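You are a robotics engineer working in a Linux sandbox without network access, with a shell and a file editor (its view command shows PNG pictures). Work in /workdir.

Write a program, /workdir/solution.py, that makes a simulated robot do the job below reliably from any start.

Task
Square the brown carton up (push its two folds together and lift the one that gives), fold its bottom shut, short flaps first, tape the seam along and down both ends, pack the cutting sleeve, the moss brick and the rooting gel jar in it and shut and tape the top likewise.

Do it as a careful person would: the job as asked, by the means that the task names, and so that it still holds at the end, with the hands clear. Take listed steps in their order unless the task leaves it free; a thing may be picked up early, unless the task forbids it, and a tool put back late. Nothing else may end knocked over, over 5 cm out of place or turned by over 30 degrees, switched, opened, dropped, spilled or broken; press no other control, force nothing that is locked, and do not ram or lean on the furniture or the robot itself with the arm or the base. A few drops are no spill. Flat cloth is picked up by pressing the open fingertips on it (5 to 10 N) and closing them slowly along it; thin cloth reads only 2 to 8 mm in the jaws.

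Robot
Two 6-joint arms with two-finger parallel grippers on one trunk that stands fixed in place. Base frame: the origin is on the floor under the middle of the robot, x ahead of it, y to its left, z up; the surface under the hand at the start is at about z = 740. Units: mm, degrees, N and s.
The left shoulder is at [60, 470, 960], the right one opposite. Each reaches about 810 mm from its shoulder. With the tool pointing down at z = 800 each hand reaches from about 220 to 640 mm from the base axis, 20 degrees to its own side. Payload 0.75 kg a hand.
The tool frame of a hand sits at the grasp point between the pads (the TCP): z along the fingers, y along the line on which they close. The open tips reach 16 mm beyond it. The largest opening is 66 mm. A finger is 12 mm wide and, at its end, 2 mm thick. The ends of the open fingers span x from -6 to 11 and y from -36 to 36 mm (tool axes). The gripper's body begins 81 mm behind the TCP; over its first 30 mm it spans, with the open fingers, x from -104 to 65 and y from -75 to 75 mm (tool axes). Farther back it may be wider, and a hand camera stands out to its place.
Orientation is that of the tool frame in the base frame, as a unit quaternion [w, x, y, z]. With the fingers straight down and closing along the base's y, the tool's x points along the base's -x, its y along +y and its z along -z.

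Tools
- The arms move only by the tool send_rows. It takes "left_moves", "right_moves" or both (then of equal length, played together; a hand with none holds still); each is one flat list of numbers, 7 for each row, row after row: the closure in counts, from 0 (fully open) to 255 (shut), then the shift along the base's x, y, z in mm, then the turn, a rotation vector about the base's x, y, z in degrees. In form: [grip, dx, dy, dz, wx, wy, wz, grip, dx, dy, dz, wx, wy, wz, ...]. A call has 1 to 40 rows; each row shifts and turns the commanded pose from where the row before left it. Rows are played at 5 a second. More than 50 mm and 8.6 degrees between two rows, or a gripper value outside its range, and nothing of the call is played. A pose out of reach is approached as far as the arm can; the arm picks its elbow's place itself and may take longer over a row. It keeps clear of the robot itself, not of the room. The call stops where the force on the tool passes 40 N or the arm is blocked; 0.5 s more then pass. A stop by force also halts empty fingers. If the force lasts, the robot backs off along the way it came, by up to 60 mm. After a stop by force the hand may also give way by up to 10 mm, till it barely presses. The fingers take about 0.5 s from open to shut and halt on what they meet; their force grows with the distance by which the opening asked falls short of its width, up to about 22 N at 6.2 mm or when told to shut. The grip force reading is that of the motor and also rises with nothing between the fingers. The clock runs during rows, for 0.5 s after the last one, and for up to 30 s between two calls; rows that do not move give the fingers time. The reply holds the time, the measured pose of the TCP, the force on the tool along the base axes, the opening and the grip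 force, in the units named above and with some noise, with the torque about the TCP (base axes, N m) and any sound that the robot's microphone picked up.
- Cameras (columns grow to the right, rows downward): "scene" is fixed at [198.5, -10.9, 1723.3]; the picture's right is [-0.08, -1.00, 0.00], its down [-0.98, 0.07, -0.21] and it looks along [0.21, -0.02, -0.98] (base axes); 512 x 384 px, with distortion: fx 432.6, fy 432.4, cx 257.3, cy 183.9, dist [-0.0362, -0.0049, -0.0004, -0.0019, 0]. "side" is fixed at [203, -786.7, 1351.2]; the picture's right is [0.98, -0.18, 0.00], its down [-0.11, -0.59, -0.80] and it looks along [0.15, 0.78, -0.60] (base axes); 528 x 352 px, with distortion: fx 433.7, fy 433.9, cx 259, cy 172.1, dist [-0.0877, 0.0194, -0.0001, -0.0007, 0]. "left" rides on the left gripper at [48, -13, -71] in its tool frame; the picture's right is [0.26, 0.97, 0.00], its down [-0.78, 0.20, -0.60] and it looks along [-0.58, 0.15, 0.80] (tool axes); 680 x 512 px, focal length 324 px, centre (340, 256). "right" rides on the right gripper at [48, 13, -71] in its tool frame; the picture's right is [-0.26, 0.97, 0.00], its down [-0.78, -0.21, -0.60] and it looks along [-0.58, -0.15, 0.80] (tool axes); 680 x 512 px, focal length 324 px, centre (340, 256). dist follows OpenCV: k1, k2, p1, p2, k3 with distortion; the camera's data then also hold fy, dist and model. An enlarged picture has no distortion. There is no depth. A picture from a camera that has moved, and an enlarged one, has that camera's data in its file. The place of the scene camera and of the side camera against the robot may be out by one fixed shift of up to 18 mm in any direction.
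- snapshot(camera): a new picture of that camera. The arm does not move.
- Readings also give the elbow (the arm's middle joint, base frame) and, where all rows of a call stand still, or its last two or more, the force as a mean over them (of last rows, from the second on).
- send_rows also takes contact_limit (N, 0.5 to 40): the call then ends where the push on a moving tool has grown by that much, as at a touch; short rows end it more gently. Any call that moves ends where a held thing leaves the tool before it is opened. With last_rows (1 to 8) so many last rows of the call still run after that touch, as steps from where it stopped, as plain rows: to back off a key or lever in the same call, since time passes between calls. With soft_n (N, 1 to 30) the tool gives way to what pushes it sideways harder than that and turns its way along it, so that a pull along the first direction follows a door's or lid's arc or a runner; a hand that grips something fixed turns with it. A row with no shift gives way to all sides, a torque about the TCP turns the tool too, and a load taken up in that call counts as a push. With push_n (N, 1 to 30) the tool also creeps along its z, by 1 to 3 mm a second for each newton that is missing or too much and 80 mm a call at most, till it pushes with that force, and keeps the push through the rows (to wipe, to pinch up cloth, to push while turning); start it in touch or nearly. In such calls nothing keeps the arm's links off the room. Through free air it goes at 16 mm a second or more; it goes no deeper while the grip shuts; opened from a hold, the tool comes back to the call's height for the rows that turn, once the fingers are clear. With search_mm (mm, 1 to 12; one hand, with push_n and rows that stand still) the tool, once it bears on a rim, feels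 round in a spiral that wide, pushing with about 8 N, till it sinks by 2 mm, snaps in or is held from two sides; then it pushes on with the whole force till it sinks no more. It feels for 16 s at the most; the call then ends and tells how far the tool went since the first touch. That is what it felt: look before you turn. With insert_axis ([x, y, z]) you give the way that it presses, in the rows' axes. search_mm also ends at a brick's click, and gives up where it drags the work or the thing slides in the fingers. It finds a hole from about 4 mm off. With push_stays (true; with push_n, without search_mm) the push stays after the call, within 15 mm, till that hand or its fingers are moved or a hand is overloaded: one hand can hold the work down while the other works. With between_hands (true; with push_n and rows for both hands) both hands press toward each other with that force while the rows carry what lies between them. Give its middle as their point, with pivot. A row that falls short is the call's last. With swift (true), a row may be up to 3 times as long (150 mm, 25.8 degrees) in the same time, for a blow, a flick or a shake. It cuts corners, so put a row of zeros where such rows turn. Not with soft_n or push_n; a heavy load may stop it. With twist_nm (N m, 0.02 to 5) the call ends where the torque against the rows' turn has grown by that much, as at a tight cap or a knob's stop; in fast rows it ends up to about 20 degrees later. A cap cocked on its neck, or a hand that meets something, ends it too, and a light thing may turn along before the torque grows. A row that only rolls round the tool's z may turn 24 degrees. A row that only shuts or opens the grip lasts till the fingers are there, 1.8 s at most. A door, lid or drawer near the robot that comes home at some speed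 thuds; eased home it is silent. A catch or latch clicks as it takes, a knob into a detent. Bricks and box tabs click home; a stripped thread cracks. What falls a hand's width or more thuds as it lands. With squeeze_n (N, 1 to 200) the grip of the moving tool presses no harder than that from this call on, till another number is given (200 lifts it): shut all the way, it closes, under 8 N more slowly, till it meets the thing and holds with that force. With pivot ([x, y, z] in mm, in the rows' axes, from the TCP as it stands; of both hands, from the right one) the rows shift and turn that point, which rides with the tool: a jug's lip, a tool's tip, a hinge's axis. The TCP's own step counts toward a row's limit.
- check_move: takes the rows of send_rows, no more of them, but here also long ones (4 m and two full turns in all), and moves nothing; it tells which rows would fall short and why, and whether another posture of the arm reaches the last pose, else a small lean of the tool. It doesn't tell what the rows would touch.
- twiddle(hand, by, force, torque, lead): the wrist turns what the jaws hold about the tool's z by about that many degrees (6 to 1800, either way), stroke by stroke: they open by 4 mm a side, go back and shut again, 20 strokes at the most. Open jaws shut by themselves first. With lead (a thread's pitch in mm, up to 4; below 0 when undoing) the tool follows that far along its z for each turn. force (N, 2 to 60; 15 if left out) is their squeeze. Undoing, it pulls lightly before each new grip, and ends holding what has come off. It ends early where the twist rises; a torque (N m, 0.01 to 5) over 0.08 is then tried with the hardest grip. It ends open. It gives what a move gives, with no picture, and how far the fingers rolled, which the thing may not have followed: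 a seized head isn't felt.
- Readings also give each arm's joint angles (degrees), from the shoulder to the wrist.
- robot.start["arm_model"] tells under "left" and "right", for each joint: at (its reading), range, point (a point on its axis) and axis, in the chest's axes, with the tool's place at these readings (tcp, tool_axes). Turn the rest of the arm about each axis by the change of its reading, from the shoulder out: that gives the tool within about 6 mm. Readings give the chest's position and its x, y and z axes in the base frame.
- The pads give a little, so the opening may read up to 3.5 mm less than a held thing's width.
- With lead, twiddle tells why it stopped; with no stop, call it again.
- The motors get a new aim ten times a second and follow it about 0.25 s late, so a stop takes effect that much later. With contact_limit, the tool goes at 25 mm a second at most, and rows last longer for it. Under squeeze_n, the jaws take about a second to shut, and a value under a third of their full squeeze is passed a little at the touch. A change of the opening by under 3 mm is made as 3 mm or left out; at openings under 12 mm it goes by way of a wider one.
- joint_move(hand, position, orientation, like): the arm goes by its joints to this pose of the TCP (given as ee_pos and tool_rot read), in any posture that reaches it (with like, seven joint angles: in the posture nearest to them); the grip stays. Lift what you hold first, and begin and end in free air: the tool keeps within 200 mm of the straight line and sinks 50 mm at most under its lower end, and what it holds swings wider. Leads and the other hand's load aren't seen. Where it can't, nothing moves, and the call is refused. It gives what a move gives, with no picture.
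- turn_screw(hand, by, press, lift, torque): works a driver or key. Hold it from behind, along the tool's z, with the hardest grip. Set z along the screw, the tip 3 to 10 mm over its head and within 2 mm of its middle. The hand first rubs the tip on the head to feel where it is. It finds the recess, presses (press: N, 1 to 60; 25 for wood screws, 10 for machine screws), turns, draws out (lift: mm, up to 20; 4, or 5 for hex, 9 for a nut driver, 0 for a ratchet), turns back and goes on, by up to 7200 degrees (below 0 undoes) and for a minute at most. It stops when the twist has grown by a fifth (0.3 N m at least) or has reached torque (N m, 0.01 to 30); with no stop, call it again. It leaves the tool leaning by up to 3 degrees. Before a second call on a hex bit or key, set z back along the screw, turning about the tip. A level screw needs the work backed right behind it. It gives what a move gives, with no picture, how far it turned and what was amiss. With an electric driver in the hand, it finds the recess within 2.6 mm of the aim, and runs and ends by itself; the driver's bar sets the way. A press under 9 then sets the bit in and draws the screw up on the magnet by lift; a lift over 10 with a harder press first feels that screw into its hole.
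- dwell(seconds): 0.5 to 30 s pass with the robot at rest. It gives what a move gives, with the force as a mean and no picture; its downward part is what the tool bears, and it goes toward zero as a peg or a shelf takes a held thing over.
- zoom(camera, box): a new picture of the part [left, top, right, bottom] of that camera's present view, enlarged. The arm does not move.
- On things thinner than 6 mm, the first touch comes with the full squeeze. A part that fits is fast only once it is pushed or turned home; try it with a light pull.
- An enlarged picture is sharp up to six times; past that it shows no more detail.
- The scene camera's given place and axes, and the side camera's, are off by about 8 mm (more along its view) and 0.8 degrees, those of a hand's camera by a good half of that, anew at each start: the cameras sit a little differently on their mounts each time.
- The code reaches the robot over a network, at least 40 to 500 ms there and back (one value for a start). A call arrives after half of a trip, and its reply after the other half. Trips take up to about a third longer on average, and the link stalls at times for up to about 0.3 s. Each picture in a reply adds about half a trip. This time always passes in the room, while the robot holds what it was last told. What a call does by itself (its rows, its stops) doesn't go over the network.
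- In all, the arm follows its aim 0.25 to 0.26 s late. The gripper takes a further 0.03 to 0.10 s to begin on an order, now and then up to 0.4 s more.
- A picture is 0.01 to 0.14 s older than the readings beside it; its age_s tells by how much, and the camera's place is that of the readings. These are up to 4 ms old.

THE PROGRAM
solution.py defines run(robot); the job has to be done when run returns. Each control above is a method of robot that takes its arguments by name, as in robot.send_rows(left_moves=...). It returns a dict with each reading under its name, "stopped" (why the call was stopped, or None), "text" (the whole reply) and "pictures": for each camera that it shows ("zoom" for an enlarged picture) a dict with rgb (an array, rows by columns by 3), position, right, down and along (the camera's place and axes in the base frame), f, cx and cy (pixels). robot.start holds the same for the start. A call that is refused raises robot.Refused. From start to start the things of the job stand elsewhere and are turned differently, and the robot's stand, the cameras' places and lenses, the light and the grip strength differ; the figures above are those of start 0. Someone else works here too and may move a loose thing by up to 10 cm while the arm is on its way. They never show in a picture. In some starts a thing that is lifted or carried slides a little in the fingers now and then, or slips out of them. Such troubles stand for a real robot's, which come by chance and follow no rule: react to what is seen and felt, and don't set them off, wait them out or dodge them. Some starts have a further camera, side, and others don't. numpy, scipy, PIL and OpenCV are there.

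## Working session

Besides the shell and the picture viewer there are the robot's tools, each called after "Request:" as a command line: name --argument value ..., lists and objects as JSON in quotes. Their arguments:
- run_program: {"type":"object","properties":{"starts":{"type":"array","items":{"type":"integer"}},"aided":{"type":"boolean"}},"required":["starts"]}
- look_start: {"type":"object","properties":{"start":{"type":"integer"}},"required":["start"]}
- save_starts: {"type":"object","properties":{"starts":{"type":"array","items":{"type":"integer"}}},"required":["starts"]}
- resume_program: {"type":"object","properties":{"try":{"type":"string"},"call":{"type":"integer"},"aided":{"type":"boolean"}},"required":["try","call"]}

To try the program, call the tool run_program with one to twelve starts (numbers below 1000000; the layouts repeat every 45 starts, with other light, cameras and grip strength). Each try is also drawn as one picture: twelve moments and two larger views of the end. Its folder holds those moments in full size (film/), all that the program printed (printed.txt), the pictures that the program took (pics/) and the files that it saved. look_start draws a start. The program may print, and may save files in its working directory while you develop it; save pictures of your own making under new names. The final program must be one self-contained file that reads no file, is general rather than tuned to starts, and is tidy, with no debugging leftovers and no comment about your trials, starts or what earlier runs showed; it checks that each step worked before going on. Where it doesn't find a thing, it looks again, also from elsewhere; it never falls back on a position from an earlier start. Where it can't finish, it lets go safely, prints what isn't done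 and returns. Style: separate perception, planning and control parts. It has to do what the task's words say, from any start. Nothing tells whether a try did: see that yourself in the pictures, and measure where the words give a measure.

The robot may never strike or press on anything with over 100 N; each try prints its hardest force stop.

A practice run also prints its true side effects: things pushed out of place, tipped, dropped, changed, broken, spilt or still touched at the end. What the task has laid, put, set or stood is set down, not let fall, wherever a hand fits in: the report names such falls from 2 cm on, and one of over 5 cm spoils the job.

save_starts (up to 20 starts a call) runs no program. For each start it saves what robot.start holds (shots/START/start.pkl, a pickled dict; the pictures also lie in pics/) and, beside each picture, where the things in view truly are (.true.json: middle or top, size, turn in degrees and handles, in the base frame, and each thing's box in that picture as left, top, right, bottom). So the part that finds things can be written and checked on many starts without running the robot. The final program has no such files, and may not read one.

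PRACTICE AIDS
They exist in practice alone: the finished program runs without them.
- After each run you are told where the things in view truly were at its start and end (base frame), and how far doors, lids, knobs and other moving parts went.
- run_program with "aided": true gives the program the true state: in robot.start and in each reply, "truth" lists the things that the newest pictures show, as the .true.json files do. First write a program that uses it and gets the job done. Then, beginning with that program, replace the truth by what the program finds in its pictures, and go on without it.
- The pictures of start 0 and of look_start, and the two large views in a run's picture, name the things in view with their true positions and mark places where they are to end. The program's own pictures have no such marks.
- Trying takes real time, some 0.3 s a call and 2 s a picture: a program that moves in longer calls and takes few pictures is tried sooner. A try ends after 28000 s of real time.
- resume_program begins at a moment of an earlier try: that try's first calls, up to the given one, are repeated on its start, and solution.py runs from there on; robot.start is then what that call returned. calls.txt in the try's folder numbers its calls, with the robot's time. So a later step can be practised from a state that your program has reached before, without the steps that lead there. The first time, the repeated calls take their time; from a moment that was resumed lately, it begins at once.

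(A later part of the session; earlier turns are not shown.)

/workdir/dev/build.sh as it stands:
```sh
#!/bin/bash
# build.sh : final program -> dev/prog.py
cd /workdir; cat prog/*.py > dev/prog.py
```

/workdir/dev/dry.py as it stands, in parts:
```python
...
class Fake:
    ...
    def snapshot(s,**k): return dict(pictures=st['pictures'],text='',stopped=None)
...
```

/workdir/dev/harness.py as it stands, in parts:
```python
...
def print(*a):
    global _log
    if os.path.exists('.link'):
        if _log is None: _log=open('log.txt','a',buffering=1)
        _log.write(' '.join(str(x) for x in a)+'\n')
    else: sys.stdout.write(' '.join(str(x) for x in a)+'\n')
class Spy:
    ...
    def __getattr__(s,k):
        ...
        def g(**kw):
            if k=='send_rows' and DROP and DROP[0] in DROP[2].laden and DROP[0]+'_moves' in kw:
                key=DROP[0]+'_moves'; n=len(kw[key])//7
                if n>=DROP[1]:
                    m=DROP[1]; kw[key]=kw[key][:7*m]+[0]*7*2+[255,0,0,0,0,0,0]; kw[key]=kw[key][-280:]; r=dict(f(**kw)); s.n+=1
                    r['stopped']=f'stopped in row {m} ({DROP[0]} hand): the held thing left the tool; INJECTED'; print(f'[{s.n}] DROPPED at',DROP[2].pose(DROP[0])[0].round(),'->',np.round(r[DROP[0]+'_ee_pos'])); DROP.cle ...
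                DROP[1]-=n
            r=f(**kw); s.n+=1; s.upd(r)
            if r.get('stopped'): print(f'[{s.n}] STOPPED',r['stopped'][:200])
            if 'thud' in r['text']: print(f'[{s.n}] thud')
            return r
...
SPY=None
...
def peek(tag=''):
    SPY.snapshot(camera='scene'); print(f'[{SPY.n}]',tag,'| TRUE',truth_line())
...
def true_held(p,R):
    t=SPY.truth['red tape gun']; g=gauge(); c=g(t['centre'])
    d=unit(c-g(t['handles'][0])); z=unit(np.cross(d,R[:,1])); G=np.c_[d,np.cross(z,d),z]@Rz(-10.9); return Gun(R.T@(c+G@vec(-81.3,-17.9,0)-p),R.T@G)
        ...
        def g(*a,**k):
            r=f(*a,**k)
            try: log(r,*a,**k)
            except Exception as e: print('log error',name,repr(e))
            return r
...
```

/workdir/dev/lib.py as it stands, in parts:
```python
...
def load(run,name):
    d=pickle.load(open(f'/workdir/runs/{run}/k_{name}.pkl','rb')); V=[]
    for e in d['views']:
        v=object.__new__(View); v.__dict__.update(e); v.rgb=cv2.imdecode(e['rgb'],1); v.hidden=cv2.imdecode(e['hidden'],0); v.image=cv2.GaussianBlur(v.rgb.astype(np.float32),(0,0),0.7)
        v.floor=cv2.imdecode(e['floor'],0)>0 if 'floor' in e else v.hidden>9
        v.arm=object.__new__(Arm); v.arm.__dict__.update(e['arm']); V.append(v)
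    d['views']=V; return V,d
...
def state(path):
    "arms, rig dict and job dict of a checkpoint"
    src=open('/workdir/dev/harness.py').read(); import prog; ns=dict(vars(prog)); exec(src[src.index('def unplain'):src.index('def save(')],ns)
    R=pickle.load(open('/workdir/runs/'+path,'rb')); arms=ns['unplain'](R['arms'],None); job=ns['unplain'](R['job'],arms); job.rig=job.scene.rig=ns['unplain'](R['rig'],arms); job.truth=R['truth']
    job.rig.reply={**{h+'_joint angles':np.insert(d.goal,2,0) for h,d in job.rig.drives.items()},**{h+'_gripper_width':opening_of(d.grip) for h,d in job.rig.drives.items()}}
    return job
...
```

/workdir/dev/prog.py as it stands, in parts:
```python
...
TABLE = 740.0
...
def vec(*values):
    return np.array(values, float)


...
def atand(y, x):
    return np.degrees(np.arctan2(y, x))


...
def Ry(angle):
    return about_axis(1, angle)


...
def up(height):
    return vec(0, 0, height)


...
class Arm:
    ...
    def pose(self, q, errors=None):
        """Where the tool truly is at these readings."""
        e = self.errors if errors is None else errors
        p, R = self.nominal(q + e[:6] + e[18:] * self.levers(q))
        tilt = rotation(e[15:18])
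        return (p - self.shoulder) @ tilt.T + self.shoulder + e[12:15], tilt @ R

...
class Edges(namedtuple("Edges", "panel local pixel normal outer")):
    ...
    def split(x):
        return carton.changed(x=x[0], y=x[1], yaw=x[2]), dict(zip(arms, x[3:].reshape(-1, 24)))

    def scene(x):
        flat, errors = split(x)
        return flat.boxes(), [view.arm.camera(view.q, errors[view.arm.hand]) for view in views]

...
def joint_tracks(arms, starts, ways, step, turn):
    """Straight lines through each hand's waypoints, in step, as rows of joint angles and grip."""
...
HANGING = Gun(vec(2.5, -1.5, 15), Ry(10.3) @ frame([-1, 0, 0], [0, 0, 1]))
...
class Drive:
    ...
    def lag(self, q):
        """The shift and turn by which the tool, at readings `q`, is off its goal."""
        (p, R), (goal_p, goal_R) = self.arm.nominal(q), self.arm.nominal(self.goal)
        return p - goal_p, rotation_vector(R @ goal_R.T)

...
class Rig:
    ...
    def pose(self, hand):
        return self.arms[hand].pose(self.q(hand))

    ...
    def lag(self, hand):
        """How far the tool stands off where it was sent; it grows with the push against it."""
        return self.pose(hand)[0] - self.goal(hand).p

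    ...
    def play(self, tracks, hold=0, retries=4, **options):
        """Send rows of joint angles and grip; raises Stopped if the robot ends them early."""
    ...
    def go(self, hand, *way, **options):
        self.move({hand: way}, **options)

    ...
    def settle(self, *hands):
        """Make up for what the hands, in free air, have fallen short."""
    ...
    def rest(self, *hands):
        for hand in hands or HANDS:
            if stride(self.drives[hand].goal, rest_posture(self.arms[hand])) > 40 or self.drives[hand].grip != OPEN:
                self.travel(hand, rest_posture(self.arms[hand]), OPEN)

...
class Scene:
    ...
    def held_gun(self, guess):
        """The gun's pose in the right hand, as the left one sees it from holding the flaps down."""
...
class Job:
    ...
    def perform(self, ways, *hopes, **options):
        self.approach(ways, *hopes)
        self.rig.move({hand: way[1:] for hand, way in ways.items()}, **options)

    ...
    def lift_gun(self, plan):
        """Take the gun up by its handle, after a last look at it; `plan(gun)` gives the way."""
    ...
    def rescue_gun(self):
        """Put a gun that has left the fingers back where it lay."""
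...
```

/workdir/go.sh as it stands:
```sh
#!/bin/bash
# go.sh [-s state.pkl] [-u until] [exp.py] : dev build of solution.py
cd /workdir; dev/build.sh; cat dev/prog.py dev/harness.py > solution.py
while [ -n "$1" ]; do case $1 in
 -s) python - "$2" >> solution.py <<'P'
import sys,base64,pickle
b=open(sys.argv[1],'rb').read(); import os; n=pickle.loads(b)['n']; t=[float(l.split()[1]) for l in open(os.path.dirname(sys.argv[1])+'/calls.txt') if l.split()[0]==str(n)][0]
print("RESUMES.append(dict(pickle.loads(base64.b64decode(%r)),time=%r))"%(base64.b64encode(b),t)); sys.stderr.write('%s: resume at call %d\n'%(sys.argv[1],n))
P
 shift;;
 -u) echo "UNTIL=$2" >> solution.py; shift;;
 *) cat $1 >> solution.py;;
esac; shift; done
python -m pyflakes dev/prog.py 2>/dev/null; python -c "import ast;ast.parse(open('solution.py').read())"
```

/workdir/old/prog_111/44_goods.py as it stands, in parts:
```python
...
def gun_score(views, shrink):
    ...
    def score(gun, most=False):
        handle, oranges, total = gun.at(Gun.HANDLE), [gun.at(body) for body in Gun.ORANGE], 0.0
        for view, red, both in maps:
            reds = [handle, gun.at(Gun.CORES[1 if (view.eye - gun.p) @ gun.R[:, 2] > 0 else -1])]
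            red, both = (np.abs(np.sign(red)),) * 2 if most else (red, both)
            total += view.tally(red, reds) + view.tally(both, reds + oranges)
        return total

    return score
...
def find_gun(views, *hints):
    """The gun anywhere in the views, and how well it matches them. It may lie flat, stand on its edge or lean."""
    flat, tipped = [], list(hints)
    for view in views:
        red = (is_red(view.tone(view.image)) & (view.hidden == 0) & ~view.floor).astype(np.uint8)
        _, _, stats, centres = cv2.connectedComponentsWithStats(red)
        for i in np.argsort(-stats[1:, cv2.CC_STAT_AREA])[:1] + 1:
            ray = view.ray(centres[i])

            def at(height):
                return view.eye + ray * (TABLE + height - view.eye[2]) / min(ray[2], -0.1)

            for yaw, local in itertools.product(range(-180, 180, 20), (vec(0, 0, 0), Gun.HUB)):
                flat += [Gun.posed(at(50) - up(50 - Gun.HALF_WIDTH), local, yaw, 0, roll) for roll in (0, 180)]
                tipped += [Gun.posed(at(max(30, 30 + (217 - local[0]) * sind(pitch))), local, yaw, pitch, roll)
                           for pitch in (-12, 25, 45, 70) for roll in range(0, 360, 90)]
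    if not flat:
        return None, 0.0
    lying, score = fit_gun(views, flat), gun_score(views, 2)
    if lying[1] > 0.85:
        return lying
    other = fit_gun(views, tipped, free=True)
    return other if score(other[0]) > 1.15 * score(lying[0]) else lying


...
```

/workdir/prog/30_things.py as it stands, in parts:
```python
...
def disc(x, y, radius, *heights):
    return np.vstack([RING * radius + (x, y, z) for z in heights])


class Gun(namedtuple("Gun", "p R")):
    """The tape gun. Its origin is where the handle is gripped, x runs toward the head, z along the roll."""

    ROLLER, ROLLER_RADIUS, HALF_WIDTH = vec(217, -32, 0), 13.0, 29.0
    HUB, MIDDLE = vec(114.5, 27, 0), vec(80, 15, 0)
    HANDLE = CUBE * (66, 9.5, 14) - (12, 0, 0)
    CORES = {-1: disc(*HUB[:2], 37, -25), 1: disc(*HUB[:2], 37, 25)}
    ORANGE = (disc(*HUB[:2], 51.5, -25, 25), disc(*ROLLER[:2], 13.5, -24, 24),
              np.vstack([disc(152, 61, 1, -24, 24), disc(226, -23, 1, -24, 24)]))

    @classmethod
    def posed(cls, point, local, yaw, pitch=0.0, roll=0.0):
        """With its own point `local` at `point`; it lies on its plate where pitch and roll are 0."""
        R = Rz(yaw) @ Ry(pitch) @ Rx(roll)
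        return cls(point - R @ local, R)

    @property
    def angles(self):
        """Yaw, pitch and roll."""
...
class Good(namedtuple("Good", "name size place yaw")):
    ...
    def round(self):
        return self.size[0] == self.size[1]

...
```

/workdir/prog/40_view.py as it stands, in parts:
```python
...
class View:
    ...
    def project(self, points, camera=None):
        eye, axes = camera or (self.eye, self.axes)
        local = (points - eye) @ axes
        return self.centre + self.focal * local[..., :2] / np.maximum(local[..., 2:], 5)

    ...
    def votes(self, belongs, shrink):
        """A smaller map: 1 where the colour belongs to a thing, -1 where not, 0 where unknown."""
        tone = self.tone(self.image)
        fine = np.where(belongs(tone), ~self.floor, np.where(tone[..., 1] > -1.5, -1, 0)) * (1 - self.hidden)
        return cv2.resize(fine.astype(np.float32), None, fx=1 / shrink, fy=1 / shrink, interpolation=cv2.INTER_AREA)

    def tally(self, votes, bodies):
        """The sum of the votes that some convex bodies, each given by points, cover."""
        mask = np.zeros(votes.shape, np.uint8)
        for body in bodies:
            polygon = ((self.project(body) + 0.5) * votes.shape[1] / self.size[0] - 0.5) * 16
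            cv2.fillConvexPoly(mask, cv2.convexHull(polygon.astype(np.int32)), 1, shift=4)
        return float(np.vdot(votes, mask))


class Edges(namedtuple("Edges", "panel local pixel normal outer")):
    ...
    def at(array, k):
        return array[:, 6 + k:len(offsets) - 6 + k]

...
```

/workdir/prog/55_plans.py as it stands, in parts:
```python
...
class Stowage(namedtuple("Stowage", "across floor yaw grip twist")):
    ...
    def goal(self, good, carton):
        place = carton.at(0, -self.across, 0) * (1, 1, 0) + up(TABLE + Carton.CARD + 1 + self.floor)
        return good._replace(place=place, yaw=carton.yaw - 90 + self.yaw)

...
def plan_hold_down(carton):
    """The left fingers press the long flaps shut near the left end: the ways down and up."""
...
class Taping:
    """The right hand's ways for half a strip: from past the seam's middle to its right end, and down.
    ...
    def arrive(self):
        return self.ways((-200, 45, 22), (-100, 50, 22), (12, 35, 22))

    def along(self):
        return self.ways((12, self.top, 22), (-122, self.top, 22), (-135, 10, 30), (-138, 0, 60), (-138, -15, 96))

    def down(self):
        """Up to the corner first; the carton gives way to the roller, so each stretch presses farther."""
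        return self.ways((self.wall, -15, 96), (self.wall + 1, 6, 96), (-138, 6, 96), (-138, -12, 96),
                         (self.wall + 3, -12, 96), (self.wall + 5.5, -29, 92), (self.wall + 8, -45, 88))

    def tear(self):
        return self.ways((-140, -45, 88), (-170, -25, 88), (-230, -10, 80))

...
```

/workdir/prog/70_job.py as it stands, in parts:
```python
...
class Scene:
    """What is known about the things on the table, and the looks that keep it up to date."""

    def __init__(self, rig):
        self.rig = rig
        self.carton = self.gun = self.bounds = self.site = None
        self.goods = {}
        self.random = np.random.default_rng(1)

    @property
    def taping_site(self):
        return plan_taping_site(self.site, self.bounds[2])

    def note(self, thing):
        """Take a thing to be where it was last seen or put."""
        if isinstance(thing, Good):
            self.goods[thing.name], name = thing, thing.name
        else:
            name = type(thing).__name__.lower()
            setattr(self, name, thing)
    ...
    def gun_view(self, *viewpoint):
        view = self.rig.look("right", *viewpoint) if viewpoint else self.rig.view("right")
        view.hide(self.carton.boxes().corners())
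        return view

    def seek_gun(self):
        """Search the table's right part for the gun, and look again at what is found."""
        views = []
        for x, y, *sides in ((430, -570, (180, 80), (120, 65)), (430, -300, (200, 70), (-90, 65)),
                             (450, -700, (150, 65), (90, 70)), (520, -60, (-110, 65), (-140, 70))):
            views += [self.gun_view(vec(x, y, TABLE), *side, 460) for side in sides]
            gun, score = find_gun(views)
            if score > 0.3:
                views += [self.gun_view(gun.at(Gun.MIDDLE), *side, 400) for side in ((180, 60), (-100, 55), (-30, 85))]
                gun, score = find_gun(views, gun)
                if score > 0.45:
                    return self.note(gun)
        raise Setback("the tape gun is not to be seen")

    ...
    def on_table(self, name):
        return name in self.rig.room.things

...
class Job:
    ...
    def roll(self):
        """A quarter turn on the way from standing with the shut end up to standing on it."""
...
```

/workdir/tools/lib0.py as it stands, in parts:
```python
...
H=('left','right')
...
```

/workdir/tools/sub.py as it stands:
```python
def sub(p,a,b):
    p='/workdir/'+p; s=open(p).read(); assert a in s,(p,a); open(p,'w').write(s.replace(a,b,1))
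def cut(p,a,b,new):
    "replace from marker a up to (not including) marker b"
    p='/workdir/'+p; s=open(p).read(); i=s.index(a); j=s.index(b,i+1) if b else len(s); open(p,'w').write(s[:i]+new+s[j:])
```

View /workdir/view/a.png

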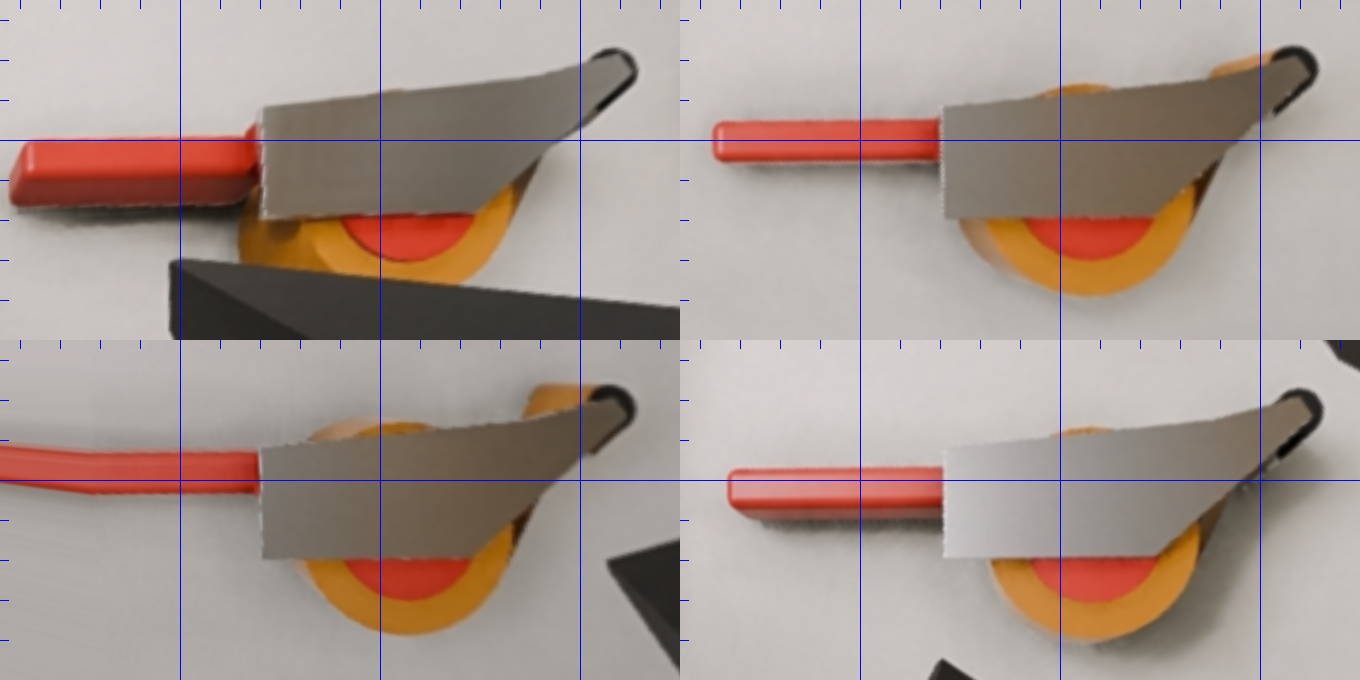

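```bash
cd /workdir; grep -n "^def disc" -A6 prog/*.py; PYTHONPATH=tools python - <<'E'
from sub import *
f='prog/30_things.py'
sub(f,'''              np.vstack([disc(152, 61, 1, -24, 24), disc(226, -23, 1, -24, 24)]))
''','''              np.vstack([disc(152, 61, 1, -24, 24), disc(226, -23, 1, -24, 24)]))
    PLATE = np.vstack([[(42, -15, -28), (42, 39, -28), (148, 38, -28)], disc(*ROLLER[:2], 12, -28)])
''')
sub(f,'''    @property
    def angles(self):
        """Yaw, pitch and roll."""''','''    def on_table(self):
        return self._replace(p=self.p + up(TABLE + self.HALF_WIDTH - self.at(self.HUB)[2]))

    @property
    def angles(self):
        """Yaw, pitch and roll."""''')
f='prog/40_view.py'
sub(f,'''    def tally(self, votes, bodies):
        """The sum of the votes that some convex bodies, each given by points, cover."""
        mask = np.zeros(votes.shape, np.uint8)
        for body in bodies:
            polygon = ((self.project(body) + 0.5) * votes.shape[1] / self.size[0] - 0.5) * 16
            cv2.fillConvexPoly(mask, cv2.convexHull(polygon.astype(np.int32)), 1, shift=4)
''','''    def tally(self, votes, bodies, screens=()):
        """The sum of the votes on some convex bodies, each given by points, but for what others screen."""
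        mask = np.zeros(votes.shape, np.uint8)
        for number, body in enumerate([*bodies, *screens]):
            polygon = ((self.project(body) + 0.5) * votes.shape[1] / self.size[0] - 0.5) * 16
            cv2.fillConvexPoly(mask, cv2.convexHull(polygon.astype(np.int32)), int(number < len(bodies)), shift=4)
''')
f='prog/44_goods.py'
sub(f,'''        handle, oranges, total = gun.at(Gun.HANDLE), [gun.at(body) for body in Gun.ORANGE], 0.0
        for view, red, both in maps:
            reds = [handle, gun.at(Gun.CORES[1 if (view.eye - gun.p) @ gun.R[:, 2] > 0 else -1])]
            red, both = (np.abs(np.sign(red)),) * 2 if most else (red, both)
            total += view.tally(red, reds) + view.tally(both, reds + oranges)
        return total
''','''        handle, oranges = gun.at(Gun.HANDLE), [gun.at(body) for body in Gun.ORANGE]
        total = 0.0 if most else min(0, np.vstack([handle, *oranges])[:, 2].min() - TABLE + 6) * 400 / shrink ** 2
        for view, red, both in maps:
            side = 1 if (view.eye - gun.p) @ gun.R[:, 2] > 0 else -1
            reds, plate = [handle, gun.at(Gun.CORES[side])], [gun.at(Gun.PLATE)] if side < 0 else []
            red, both = (np.abs(np.sign(red)),) * 2 if most else (red, both)
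            total += view.tally(red, reds, plate) + view.tally(both, reds + oranges, plate)
        return total
''')
sub(f,'''                flat += [Gun.posed(at(50) - up(50 - Gun.HALF_WIDTH), local, yaw, 0, roll) for roll in (0, 180)]
''','''                flat += [Gun.posed(at(50), local, yaw, pitch, roll).on_table() for pitch, roll in ((0, 0), (-3.5, 180))]
''')
f='prog/70_job.py'
sub(f,'''                views += [self.gun_view(gun.at(Gun.MIDDLE), *side, 400) for side in ((180, 60), (-100, 55), (-30, 85))]
''','''                for side in ((180, 60), (-100, 55), (-30, 85)):
                    with contextlib.suppress(Unreachable):
                        views.append(self.gun_view(gun.at(Gun.MIDDLE), *side, 400))
''')
E
dev/build.sh; cd dev; cat > t_x.py <<'E'
from lib import *
import re
for run in sys.argv[1:]:
  for f in sorted(glob.glob(f'/workdir/runs/{run}/k_u*.pkl'),key=lambda f:int(f.split('k_u')[1][:-4])):
    n=f.split('k_')[1][:-4]; r=f.split('/')[-2]
    V,d=load(r,n); t=d['truth'].get('red tape gun')
    if len(V)<2 or not t or (t['tilt']<3 and int(n[1:])<130): continue
    t0=time.time(); g,s=find_gun(V); print(r,n,len(V),g.p,g.angles,round(s,2),round(time.time()-t0),'tilt',t['tilt'],'err',g.at(vec(81.3,17.9,0))-t['centre'],g.at(vec(-12,0,0))-t['handles'][0],flush=True)
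E
(timeout 560 python t_x.py 113_start34 113_start24 113_start25 > /tmp/a1.txt & timeout 560 python t_x.py 113_start37 100_start21 101_start41 107_start47 107_start51 > /tmp/a2.txt; wait); cat /tmp/a1.txt /tmp/a2.txt | cut -c1-150
```

```text
prog/30_things.py:81:def disc(x, y, radius, *heights):
prog/30_things.py-82-    return np.vstack([RING * radius + (x, y, z) for z in heights])
prog/30_things.py-83-
prog/30_things.py-84-
prog/30_things.py-85-class Gun(namedtuple("Gun", "p R")):
prog/30_things.py-86-    """The tape gun. Its origin is where the handle is gripped, x runs toward the head, z along the roll."""
prog/30_things.py-87-
113_start34 u911 2 [ 374.8 -409.6  762. ] [ 11.7  -3.5 180. ] 0.81 1 tilt 176 err [ 3.9  0.4 -0. ] [4.  0.  0.3]
113_start34 u917 5 [ 376.2 -408.5  762. ] [ 11.7  -3.5 180. ] 0.78 4 tilt 176 err [ 5.2  1.4 -0. ] [5.4 1.1 0.3]
113_start34 u921 7 [ 376. -409.  762.] [ 11.3  -3.5 180. ] 0.73 7 tilt 176 err [ 5.1  0.4 -0. ] [5.3 0.7 0.3]
113_start34 u925 9 [ 376. -409.  762.] [ 11.3  -3.5 180. ] 0.73 8 tilt 176 err [ 5.1  0.4 -0. ] [5.3 0.7 0.3]
113_start34 u929 11 [ 375.8 -408.6  762. ] [ 11.1  -3.5 180. ] 0.73 11 tilt 176 err [ 4.9  0.4 -0. ] [5.1 1.1 0.3]
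113_start34 u943 2 [ 375.2 -408.6  762. ] [ 11.7  -3.5 180. ] 0.79 1 tilt 176 err [ 4.3  1.3 -0. ] [4.5 1.  0.3]
113_start34 u949 5 [ 377.2 -408.6  762. ] [ 11.4  -3.5 180. ] 0.79 4 tilt 176 err [ 6.3  0.9 -0. ] [6.5 1.  0.3]
113_start34 u953 7 [ 377.2 -408.6  762. ] [ 11.4  -3.5 180. ] 0.74 7 tilt 176 err [ 6.3  0.9 -0. ] [6.5 1.  0.3]
113_start34 u957 9 [ 377.2 -408.6  762. ] [ 11.4  -3.5 180. ] 0.74 8 tilt 176 err [ 6.3  0.9 -0. ] [6.5 1.  0.3]
113_start34 u961 11 [ 376.5 -408.9  762. ] [ 11.   -3.5 180. ] 0.73 11 tilt 176 err [ 5.6  0.  -0. ] [5.8 0.8 0.3]
113_start34 u975 2 [ 373.5 -409.8  762. ] [ 11.4  -3.5 180. ] 0.8 1 tilt 176 err [ 2.6 -0.3 -0. ] [ 2.8 -0.2  0.3]
113_start34 u981 5 [ 376.3 -408.7  762. ] [ 11.7  -3.5 180. ] 0.77 4 tilt 176 err [ 5.4  1.2 -0. ] [5.6 0.9 0.3]
113_start34 u985 7 [ 374.3 -409.   762. ] [ 11.4  -3.5 180. ] 0.73 7 tilt 176 err [ 3.3  0.5 -0. ] [3.5 0.6 0.3]
113_start34 u989 9 [ 374.3 -409.   762. ] [ 11.4  -3.5 180. ] 0.73 9 tilt 176 err [ 3.3  0.5 -0. ] [3.5 0.6 0.3]
113_start34 u993 11 [ 375.8 -408.5  762. ] [ 11.   -3.5 180. ] 0.72 11 tilt 176 err [ 4.8  0.4 -0. ] [5.  1.2 0.3]
113_start34 u1007 2 [ 374.5 -409.4  762. ] [ 11.7  -3.5 180. ] 0.81 1 tilt 176 err [ 3.6  0.5 -0. ] [3.8 0.1 0.3]
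113_start34 u1013 5 [ 378.  -408.1  762. ] [ 11.1  -3.5 180. ] 0.76 4 tilt 176 err [ 7.1  1.  -0. ] [7.3 1.6 0.3]
113_start34 u1017 7 [ 376.2 -408.7  762. ] [ 11.4  -3.5 180. ] 0.71 7 tilt 176 err [ 5.3  0.8 -0. ] [5.4 0.9 0.3]
113_start34 u1021 9 [ 376.2 -408.7  762. ] [ 11.4  -3.5 180. ] 0.71 9 tilt 176 err [ 5.3  0.8 -0. ] [5.4 0.9 0.3]
113_start34 u1025 11 [ 376.2 -408.7  762. ] [ 11.4  -3.5 180. ] 0.71 11 tilt 176 err [ 5.3  0.8 -0. ] [5.4 1.  0.3]
113_start34 u1039 2 [ 374.7 -409.2  762. ] [ 11.4  -3.5 180. ] 0.79 1 tilt 176 err [ 3.8  0.3 -0. ] [4.  0.4 0.3]
113_start34 u1045 5 [ 375.7 -408.9  762. ] [ 12.   -3.5 180. ] 0.78 4 tilt 176 err [ 4.8  1.4 -0. ] [5.  0.6 0.3]
113_start34 u1049 7 [ 376.6 -408.8  762. ] [ 12.   -3.5 180. ] 0.73 7 tilt 176 err [ 5.7  1.6 -0. ] [5.9 0.7 0.3]
113_start34 u1053 9 [ 376.6 -408.8  762. ] [ 12.   -3.5 180. ] 0.73 8 tilt 176 err [ 5.7  1.6 -0. ] [5.9 0.7 0.3]
113_start34 u1057 11 [ 376.9 -408.5  762. ] [ 11.6  -3.5 180. ] 0.73 11 tilt 176 err [ 6.   1.3 -0. ] [6.2 1.1 0.3]
113_start24 u486 2 [ 383.1 -548.6  769. ] [-14.  -0.   0.] 0.9 0 tilt 0 err [4.3 0.1 0. ] [ 4.4 -0.7  0. ]
113_start24 u492 5 [ 381.8 -548.3  769. ] [-14.6  -0.    0. ] 0.89 1 tilt 0 err [ 3.  -0.4  0. ] [ 3.2 -0.2  0. ]
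113_start24 u514 2 [ 386.7 -546.2  769. ] [-16.4  -0.    0. ] 0.89 0 tilt 0 err [ 3.8 -1.   0. ] [ 3.2 -0.9  0. ]
113_start24 u520 5 [ 386.6 -546.1  769. ] [-15.8  -0.    0. ] 0.89 1 tilt 0 err [ 3.7 -0.   0. ] [ 3.1 -0.8  0. ]
113_start25 u352 2 [ 400.2 -371.4  769.3] [ 80.  -14.1  85.5] 0.93 1 tilt 90 err [-3.2  3.2 20.4] [-1.8  8.1  8.4]
113_start25 u358 5 [ 401.4 -369.9  755.5] [81.5 -7.5 91.5] 0.93 4 tilt 90 err [-1.5  8.4 -2.2] [-0.3  9.3 -4.1]
113_start25 u386 2 [ 392.9 -566.6  769. ] [68.4 -0.   0. ] 0.86 0 tilt 0 err [0.2 7.6 0. ] [1.5 7.2 0. ]
113_start25 u392 5 [ 392.3 -567.1  769. ] [68.4 -0.   0. ] 0.85 4 tilt 0 err [-0.4  7.1  0. ] [0.8 6.8 0. ]
113_start37 u375 2 [ 607.3 -366.7  762. ] [138.3  -3.5 180. ] 0.85 0 tilt 176 err [-5.4  5.6 -0. ] [-6.8  4.3  0.3]
113_start37 u393 2 [ 607.  -367.8  762. ] [138.   -3.5 180. ] 0.87 0 tilt 176 err [-5.3  4.8 -0. ] [-7.1  3.2  0.3]
113_start37 u397 4 [ 609.  -368.5  762. ] [138.8  -3.5 180. ] 0.77 3 tilt 176 err [-4.3  3.5 -0. ] [-5.   2.6  0.3]
113_start37 u401 6 [ 607.4 -366.9  762. ] [138.8  -3.5 180. ] 0.8 5 tilt 176 err [-5.9  5.1 -0. ] [-6.6  4.3  0.3]
113_start37 u405 8 [ 610.4 -369.9  762. ] [138.8  -3.5 180. ] 0.75 8 tilt 176 err [-2.9  2.1 -0. ] [-3.6  1.3  0.3]
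113_start37 u419 2 [ 607.7 -367.6  762. ] [138.6  -3.5 180. ] 0.86 0 tilt 176 err [-5.4  4.5 -0. ] [-6.3  3.5  0.3]
113_start37 u423 4 [ 610.  -369.5  762. ] [138.5  -3.5 180. ] 0.77 3 tilt 176 err [-2.9  2.7 -0. ] [-4.1  1.6  0.3]
113_start37 u427 6 [ 608.5 -368.   762. ] [138.5  -3.5 180. ] 0.8 5 tilt 176 err [-4.4  4.2 -0. ] [-5.6  3.1  0.3]
113_start37 u431 8 [ 610.4 -369.8  762. ] [138.9  -3.5 180. ] 0.75 7 tilt 176 err [-3.   2.1 -0. ] [-3.6  1.4  0.3]
113_start37 u445 2 [ 607.6 -368.   762. ] [138.   -3.5 180. ] 0.83 1 tilt 176 err [-4.7  4.6 -0. ] [-6.5  3.   0.3]
113_start37 u463 2 [ 608.3 -368.5  762. ] [138.   -3.5 180. ] 0.81 1 tilt 176 err [-4.1  4.1 -0. ] [-5.8  2.5  0.3]
113_start37 u467 4 [ 608.5 -369.   762. ] [138.3  -3.5 180. ] 0.74 3 tilt 176 err [-4.2  3.3 -0. ] [-5.6  2.   0.3]
113_start37 u471 6 [ 607.7 -367.2  762. ] [139.   -3.5 180. ] 0.76 5 tilt 176 err [-5.8  4.5 -0. ] [-6.3  3.9  0.3]
113_start37 u475 8 [ 610.1 -369.8  762. ] [139.1  -3.5 180. ] 0.73 8 tilt 176 err [-3.5  1.9 -0. ] [-3.9  1.4  0.3]
100_start21 u350 2 [ 343.1 -100.5  762. ] [-95.4  -3.5 180. ] 0.06 1 tilt 90 err [-45.4  79.4 -60. ] [ -33.8  123.4 -146.7]
100_start21 u354 4 [ 374.6 -222.8  894.8] [-110.8   47.7 -101.3] 0.87 2 tilt 90 err [-6.4 -1.6 -4.1] [-0.5 -3.2 -4.3]
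100_start21 u358 6 [ 372.6 -225.   895.4] [-108.7   48.9  -93. ] 0.9 4 tilt 90 err [-4.1 -3.6 -4.6] [-2.8 -5.6 -3.6]
100_start21 u362 8 [ 372.6 -225.   895.4] [-108.7   48.9  -93. ] 0.9 5 tilt 90 err [-4.1 -3.6 -4.6] [-2.8 -5.6 -3.6]
100_start21 u369 10 [ 373.7 -226.7  893.6] [-109.5   49.2  -93.8] 0.91 9 tilt 90 err [-3.6 -4.6 -6.6] [-1.7 -7.3 -5.3]
100_start21 u383 2 [ 367.6 -251.4  977.4] [-92.  82. 165.] 0.0 1 tilt 90 err [-13.2  -7.7  70.6] [-10.4 -37.7  81.3]
100_start21 u387 4 [ 367.2 -235.4  906.8] [-106.9   54.   -93.8] 0.82 2 tilt 90 err [-6.7 -8.   3.5] [ -8.8 -16.7   8.5]
100_start21 u391 6 [ 371.5 -226.   896.8] [-107.8   49.5  -93.8] 0.88 4 tilt 90 err [-4.6 -4.  -3.6] [-4.1 -6.6 -2.1]
100_start21 u395 8 [ 371.5 -226.   896.8] [-107.8   49.5  -93.8] 0.88 6 tilt 90 err [-4.6 -4.  -3.6] [-4.1 -6.6 -2.1]
100_start21 u399 10 [ 372.4 -225.2  896.9] [-108.4   48.9  -90.8] 0.88 9 tilt 90 err [-3.4 -4.  -3.1] [-3.1 -5.7 -2. ]
100_start21 u403 12 [ 372.9 -226.6  893.8] [-108.4   49.5  -93.8] 0.89 13 tilt 90 err [-3.6 -4.5 -6.6] [-2.6 -7.2 -5.1]
100_start21 u417 2 [ 377.1 -263.4  770.5] [-114.    -9.6  165. ] 0.04 1 tilt 90 err [-34.  -69.9 -38.4] [   3.9  -40.6 -139.5]
100_start21 u421 4 [ 363.8 -239.   911.8] [-106.    54.9  -87. ] 0.76 2 tilt 90 err [ -7.2 -11.1   8. ] [-12.3 -20.4  13.7]
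100_start21 u425 6 [ 371.6 -226.7  896. ] [-108.9   49.8  -94.5] 0.91 5 tilt 90 err [-5.3 -4.  -4.6] [-3.9 -7.4 -2.8]
100_start21 u429 8 [ 371.6 -226.7  896. ] [-108.9   49.8  -94.5] 0.91 6 tilt 90 err [-5.3 -4.  -4.6] [-3.9 -7.4 -2.8]
100_start21 u433 10 [ 372.7 -227.   893.3] [-109.    49.5  -92.3] 0.91 9 tilt 90 err [-3.7 -4.9 -7.1] [-2.8 -7.7 -5.5]
100_start21 u437 12 [ 372.6 -226.5  894.5] [-108.7   49.8  -93.8] 0.91 13 tilt 90 err [-3.9 -3.9 -6.1] [-2.9 -7.2 -4.3]
100_start21 u451 2 [ 368.2 -255.2  967.9] [-86.  82. 177.] 0.0 1 tilt 90 err [-11.8  -9.7  60.5] [ -9.9 -41.6  71.7]
100_start21 u455 4 [ 375.1 -221.5  894.2] [-109.    47.2  -93.8] 0.9 2 tilt 90 err [-2.7 -2.  -4.6] [-0.2 -1.8 -5. ]
100_start21 u459 6 [ 372.8 -223.8  898.8] [-108.6   48.7  -93.8] 0.89 5 tilt 90 err [-4.2 -2.6 -1.1] [-2.7 -4.3 -0.2]
100_start21 u463 8 [ 372.8 -223.8  898.8] [-108.6   48.7  -93.8] 0.89 6 tilt 90 err [-4.2 -2.6 -1.1] [-2.7 -4.3 -0.2]
100_start21 u467 10 [ 372.7 -226.3  895.3] [-108.7   49.5  -92.3] 0.9 9 tilt 90 err [-3.6 -4.2 -5.1] [-2.8 -7.  -3.5]
100_start21 u471 12 [ 372.8 -225.8  895.2] [-108.6   49.3  -92.3] 0.9 13 tilt 90 err [-3.5 -4.  -5.1] [-2.7 -6.4 -3.7]
101_start41 u422 2 [ 370.3 -344.3  769. ] [80. -0.  0.] 0.96 0 tilt 90 err [-16.3  12.9 -17. ] [-8.8  8.9 11. ]
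101_start41 u426 4 [ 370.2 -344.9  759.4] [86.  -7.2 90.8] 0.95 2 tilt 90 err [-7.1  7.3  1.3] [-7.6  8.2 -0.1]
101_start41 u450 2 [ 368.8 -347.5  769. ] [80. -0.  0.] 0.94 0 tilt 90 err [-16.7   9.7 -17. ] [-8.3  5.7 11. ]
101_start41 u454 4 [ 368.1 -343.4  760.1] [87.5 -9.3 93. ] 0.93 2 tilt 90 err [-9.6  7.8  4.9] [-7.4  9.7  0.2]
101_start41 u478 2 [ 365.1 -348.4  769. ] [80. -0.  0.] 0.91 0 tilt 90 err [-15.4   8.8 -17. ] [-7.   3.8 11. ]
101_start41 u482 4 [ 363.8 -343.7  760.1] [ 86.9 -10.8  90. ] 0.94 2 tilt 90 err [-9.1  6.7  6.9] [-6.8  8.5 -0.2]
101_start41 u502 2 [ 362.7 -347.2  769. ] [81.8 -0.   0. ] 0.89 0 tilt 90 err [-15.5   9.8 -17. ] [-5.1  4.9 11. ]
101_start41 u506 4 [ 358.2 -347.   780.9] [  86.   -25.8 -100.5] 0.81 2 tilt 90 err [-4.9  7.4 14.5] [-8.5  6.2 17.7]
107_start47 u327 2 [ 368.4 -586.4  769. ] [25.7 -0.   0. ] 0.9 0 tilt 0 err [14.9  4.   0. ] [15.5  3.4  0. ]
107_start47 u333 5 [ 368.1 -587.5  769. ] [25.4 -0.   0. ] 0.89 1 tilt 0 err [14.9  2.5  0. ] [15.3  2.3  0. ]
107_start51 u454 4 [ 205.4 -292.   860.6] [ 24.5  29.5 -26.3] 0.96 2 tilt 33 err [4.6 2.4 7.6] [10.9  3.7 16.5]
107_start51 u460 7 [ 202.  -290.8  842.6] [ 24.5  25.3 -24. ] 0.89 5 tilt 33 err [ 4.3  5.3 -4.7] [ 6.1  4.7 -2.3]
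107_start51 u478 4 [ 209.3 -292.6  856.6] [ 26.   29.5 -26.3] 0.96 2 tilt 33 err [7.3 3.1 3.6] [13.9  2.8 12.5]
107_start51 u484 7 [ 318.3 -105.4  769. ] [-115.5   -0.     0. ] 0.55 5 tilt 33 err [ 44.4  65.5 -37. ] [137.4 205.4 -81. ]
107_start51 u502 4 [ 202.6 -290.6  846.5] [ 24.5  26.2 -25.5] 0.98 2 tilt 32 err [ 4.2  5.  -2.3] [6.8 5.  2.8]
107_start51 u508 7 [ 202.3 -291.   841.9] [ 24.5  24.7 -21.8] 0.89 5 tilt 32 err [ 4.1  5.6 -4.1] [ 6.4  4.5 -2.1]
107_start51 u526 4 [ 211.9 -292.5  861.1] [ 26.   31.  -25.5] 0.94 2 tilt 32 err [7.9 2.8 6.7] [16.6  3.  18.3]
107_start51 u532 7 [ 328.5 -108.1  769. ] [-120.3   -0.     0. ] 0.56 5 tilt 32 err [ 46.9  64.6 -37. ] [148.5 203.2 -80. ]
107_start51 u550 4 [ 204.4 -291.3  849.4] [ 24.5  27.1 -24.8] 0.95 2 tilt 32 err [ 4.4  4.  -0.3] [7.7 5.2 5.9]
107_start51 u556 7 [ 203.2 -291.2  841.5] [ 24.5  24.7 -22.5] 0.89 5 tilt 32 err [ 4.9  5.3 -4.7] [ 6.3  5.3 -2.4]
```

```bash
cd /workdir/dev; cat > t_rows.py <<'E'
from lib import *
job=state('113_start37/st_c313.pkl'); rig=job.rig; c=job.carton
R=Ry(atand(3.5,217))@HANGING.R
held=Gun(vec(5.3,-1.5,17.1),HANGING.R); print(held.at(Gun.ROLLER))
plan=Taping(c,held); ways=[*plan.along(),*plan.down(),*plan.tear()]; last=plan.arrive()[-1]; n=0
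for w in ways:
    t=joint_tracks(rig.arms,{'right':last},{'right':[w]},4,2)['right']; n+=len(t); last=w
    print(n,(n-1)//40,(n-1)%40+1,w.p.round(),t[-1,:6].round())
E
python t_rows.py; cd ..; grep -H "left the tool" runs/{090,099,107,111,113}_*/log.txt | grep STOPPED | grep -v "row 29" | sed -E 's/; the comm.*//; s/runs.//; s/.log.txt//; s/STOPPED stopped in//; s/: the held thing left the tool//' | tr '\n' ';'; sed -n '350,356p' runs/113_start37/calls.txt | cut -c1-250
```

```text
[ 44.1 -33.5 230.6]
8 0 8 [ 392.  -97. 1150.] [44. 16. 55.  9. 86. 47.]
42 1 2 [ 394. -231. 1150.] [28. -2. 78. 15. 83. 31.]
54 1 14 [ 395. -275. 1147.] [17. -7. 88. 26. 80. 19.]
87 2 7 [ 396. -376. 1063.] [-15.  -5. 115.  62.  82. -25.]
128 3 8 [ 397. -427.  910.] [-27.  36. 121.  77. 101. -67.]
134 3 14 [ 396. -404.  910.] [-23.  36. 123.  80. 100. -68.]
140 3 20 [ 396. -403.  931.] [-23.  32. 124.  81. 100. -65.]
146 3 26 [ 397. -427.  931.] [-27.  33. 122.  78. 102. -64.]
151 3 31 [ 397. -427.  913.] [-27.  36. 121.  77. 101. -66.]
158 3 38 [ 396. -401.  913.] [-23.  35. 124.  81. 100. -68.]
160 3 40 [ 396. -397.  913.] [-23.  32. 124.  80.  96. -67.]
162 4 2 [ 396. -392.  913.] [-22.  30. 125.  79.  93. -66.]
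171 4 11 [ 397. -425.  913.] [-27.  31. 122.  75.  95. -65.]
181 4 21 [ 397. -455.  933.] [-31.  29. 119.  71.  99. -60.]
199 4 39 [ 398. -507.  980.] [-37.  21. 112.  64. 102. -50.]
090_start33:[883]  row 6 (right hand);099_start13:[460]  row 13 (right hand);099_start8:[335]  row 28 (right hand);107_start47:[313]  row 7 (right hand);107_start51:[429]  row 14 (right hand);111_start12:[520]  row 6 (left hand);113_start24:[468]  row 13 (right hand);113_start24:[500]  row 6 (right hand);113_start25:[331]  row 30 (right hand);113_start34:[146]  row 7 (left hand);113_start34:[895]  row 6 (right hand);113_start36:[578]  row 6 (left hand);113_start37:[354]  row 27 (right hand);350 801.9 s snapshot
351 802.4 s snapshot
352 811.4 s send_rows
353 820.2 s send_rows
354 826.6 s send_rows
355 828.4 s send_rows
356 831.0 s send_rows
```

```bash
cd /workdir; cat > exp/swing.py <<'E'
def experiment(job):
    rig=job.rig
    if SPY.n!=313:
        job.rescue_gun(); peek('rescued'); return
    held=HANGING
    press, release = plan_hold_down(job.carton)
    rig.rest("left")
    job.lift_gun(plan_gun_lift)
    job.perform({"left": press}, step=6)
    for stage in range(3):
        rig.go("right", Taping(job.carton, held).arrive()[stage], step=20, turn=4)
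        rig.settle("right")
        held = job.scene.held_gun(held)
    plan = Taping(job.carton, held, 0)
    t=joint_tracks(rig.arms,{'right':rig.goal('right')},{'right':[*plan.along(), *plan.down()]},4,2)['right']
    cuts=[0,40,60,80,88,96,100,104,108,112,120,128,134,140,158,len(t)]
    for a,b in zip(cuts,cuts[1:]):
        rig.play({'right':t[a:b]}); r=rig.reply; SPY.snapshot(camera='scene'); H=true_held(*rig.pose('right'))
        print(b,'held',H.p,H.at(Gun.ROLLER),'w',r['right_gripper_width'],'gf',r['right_grip_force'],'F',r['right_wrist_force'],'lag',rig.lag('right'))
E
./go.sh -s runs/113_start37/st_c313.pkl -s runs/113_start37/st_c366.pkl -s runs/113_start34/st_c904.pkl exp/swing.py
```

```text
runs/113_start37/st_c313.pkl: resume at call 313
runs/113_start37/st_c366.pkl: resume at call 366
runs/113_start34/st_c904.pkl: resume at call 904
```

Request:
resume_program --try "113_start37" --call 313 --aided true

```text
start 37: the program ran to its end; ended at 837 s after 56 calls; force stops 0; side effects: swap carton front bottom is still touched; picture: runs/114_start37/film.png
truly, at the start (base frame, mm): brown carton middle [448.0, -76.0, 742.0], turned -110.0 degrees; cutting sleeve middle [565.0, 170.0, 759.0], turned -111.0 degrees; brown carton inside top [406.0, -61.0, 818.0], turned -110.0 degrees; moss brick middle [447.0, 158.0, 756.0], turned -66.0 degrees; rooting gel jar middle [362.0, 184.0, 760.0], turned -83.0 degrees; brown carton left bottom flap middle [380.0, -15.0, 748.0], turned to 0.0 degrees (shut 90.0, open 0.0); brown carton front bottom flap middle [365.0, -46.0, 742.0], turned to 0.0 degrees (shut 90.0, open 0.0); brown carton left wall middle [460.0, -43.0, 748.0], turned to 2.0 degrees (shut 90.0, open 0.0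); brown carton back bottom flap middle [314.0, -187.0, 751.0], turned to 0.0 degrees (shut 90.0, open 0.0); brown carton right bottom flap middle [305.0, -222.0, 744.0], turned to -0.0 degrees (shut 90.0, open 0.0); brown carton back wall middle [397.0, -217.0, 751.0], turned to 178.0 degrees (shut 90.0, open 0.0); brown carton left top flap middle [540.0, -72.0, 748.0], turned to 0.0 degrees (shut 90.0, open 0.0); brown carton right wall middle [385.0, -251.0, 744.0], turned to 2.0 degrees (shut 90.0, open 0.0); carton leaflet middle [737.0, 118.0, 873.0], turned -89.0 degrees; brown carton front top flap middle [532.0, -107.0, 742.0], turned to 0.0 degrees (shut 90.0, open 0.0); brown carton back top flap middle [481.0, -248.0, 751.0], turned to 0.0 degrees (shut 90.0, open 0.0)
truly, at the end (base frame, mm): brown carton middle [315.0, -52.0, 866.0], turned -89.0 degrees; cutting sleeve middle [566.0, 248.0, 759.0], turned 0.0 degrees; brown carton inside top [392.0, -51.0, 911.0], turned -89.0 degrees; moss brick middle [432.0, 272.0, 756.0], turned -180.0 degrees; rooting gel jar middle [353.0, 249.0, 760.0], turned -84.0 degrees; brown carton left bottom flap middle [390.0, 22.0, 907.0], turned to 98.9 degrees (shut 90.0, open 0.0); brown carton left wall middle [390.0, 59.0, 866.0], turned to 88.7 degrees (shut 90.0, open 0.0); brown carton back bottom flap middle [430.0, -53.0, 917.0], turned to 90.6 degrees (shut 90.0, open 0.0); brown carton front bottom flap middle [353.0, -51.0, 917.0], turned to 90.7 degrees (shut 90.0, open 0.0); brown carton back wall middle [469.0, -53.0, 866.0], turned to 91.3 degrees (shut 90.0, open 0.0); brown carton left top flap middle [390.0, 59.0, 782.0], turned to 0.0 degrees (shut 90.0, open 0.0); brown carton right bottom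 flap middle [394.0, -126.0, 909.0], turned to 96.7 degrees (shut 90.0, open 0.0); brown carton back top flap middle [468.0, -53.0, 778.0], turned to 0.8 degrees (shut 90.0, open 0.0); brown carton front top flap middle [315.0, -52.0, 778.0], turned to 0.5 degrees (shut 90.0, open 0.0); brown carton right wall middle [394.0, -164.0, 866.0], turned to 88.7 degrees (shut 90.0, open 0.0); red tape gun middle [411.0, -357.0, 769.0], turned 77.0 degrees
truly, parts that move: brown carton left bottom flap turns from 90 (shut) to 0 (open) degrees: 0 at the start, 0 to 163 on the way, 98.9 at the end; brown carton front bottom flap turns from 90 (shut) to 0 (open) degrees: 0 at the start, -1.4 to 90.7 on the way, 90.7 at the end; brown carton left wall turns from 90 (shut) to 0 (open) degrees: 2 at the start, 2 to 135 on the way, 88.7 at the end; brown carton back bottom flap turns from 90 (shut) to 0 (open) degrees: 0 at the start, -1.4 to 90.7 on the way, 90.6 at the end; brown carton right bottom flap turns from 90 (shut) to 0 (open) degrees: -0 at the start, -0 to 163.1 on the way, 96.7 at the end; brown carton back wall turns from 90 (shut) to 0 (open) degrees: 178 at the start, 45 to 178 on the way, 91.3 at the end; brown carton left top flap turns from 90 (shut) to 0 (open) degrees: 0 at the start, 0 to 0 on the way, 0 at the end; brown carton right wall turns from 90 (shut) to 0 (open) degrees: 2 at the start, 2 to 135 on the way, 88.7 at the end
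```

```bash
cd /workdir; cut -c1-220 runs/114_start37/log.txt
```

```text
[314] > lift_gun
[319] gun [ 370.7 -505.7  769. ] [-21.5  -0.    0. ] 0.96 err [ 3.  -0.8  0. ]
[339] held [ 2.8 -1.5 19.9] [ 55.3 -33.5 230.5] 0.91 true [ 3.  -1.2 16.7] [ 52.9 -35.6 227.5]
[345] held [ 2.8 -1.5 21.3] [ 54.8 -33.5 232. ] 0.89 true [ 2.5 -0.5 17.2] [ 53.2 -34.4 227.9]
[351] held [ 3.8 -1.5 21.4] [ 53.8 -33.5 232.5] 0.86 true [ 3.   0.1 17. ] [ 51.9 -34.6 228.1]
40 held [ 2.8 -0.8 17.1] [ 52.1 -35.8 227.9] w 21.6 gf 32.2 F [7.6, 5.3, 5.6] lag [ 1.2 -2.1 10.7]
60 held [ 2.7 -0.8 16.5] [ 51.4 -34.  227.8] w 21.6 gf 31.9 F [9.6, 1.7, 1.8] lag [ 2.3 -5.   1.6]
80 held [ 2.8 -0.7 16.4] [ 51.5 -35.5 227.4] w 21.6 gf 32.2 F [1.6, 0.4, -1.0] lag [-0.4 -6.2  2.8]
88 held [ 2.6 -0.1 16.2] [ 53.3 -36.1 226.6] w 21.6 gf 32.3 F [1.9, 1.1, -1.0] lag [ 0.1 -5.2  4.4]
96 held [ 3.2 -1.1 16.1] [ 52.9 -35.2 227. ] w 21.6 gf 32.2 F [1.2, -0.1, -0.8] lag [-0.3 -4.7  4. ]
100 held [ 3.2 -0.3 17.1] [ 52.7 -33.4 228.2] w 21.6 gf 32.3 F [2.1, 0.7, -0.5] lag [-0.6 -4.1  4.6]
104 held [ 2.5 -0.2 15.8] [ 52.2 -35.8 226.4] w 21.6 gf 32.7 F [1.3, 1.0, -1.3] lag [-0.1 -4.6  4.9]
108 held [ 1.8 -0.2 16.5] [ 52.  -33.2 227.4] w 21.6 gf 32.8 F [1.5, 0.1, -0.5] lag [-0.1 -2.6  5. ]
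[368] STOPPED stopped in row 4 (right hand): the held thing left the tool; the commanded pose is now the measured one
## FAILED
Traceback (most recent call last):
  File "solution.py", line 2717, in run
    if 'experiment' in globals() and R: return experiment(job)
  File "solution.py", line 2749, in experiment
    rig.play({'right':t[a:b]}); r=rig.reply; SPY.snapshot(camera='scene'); H=true_held(*rig.pose('right'))
  File "solution.py", line 2649, in g
    r=f(*a,**k)
  File "solution.py", line 1887, in play
    raise Stopped(reason)
<run_path>.Stopped: stopped in row 4 (right hand): the held thing left the tool; the commanded pose is now the measured one
[369] error | TRUE babof=91 batf=1 carton[315, -52, 866] y-89 t90 sleeve[566, 248, 759] y0 t0 fbof=91 ftf=0 lbof=99 brick[432, 272, 756] y-180 t0 gun[411, -357, 769] y77 t0 rbof=97 jar[353, 249, 760] y-84 t0
```

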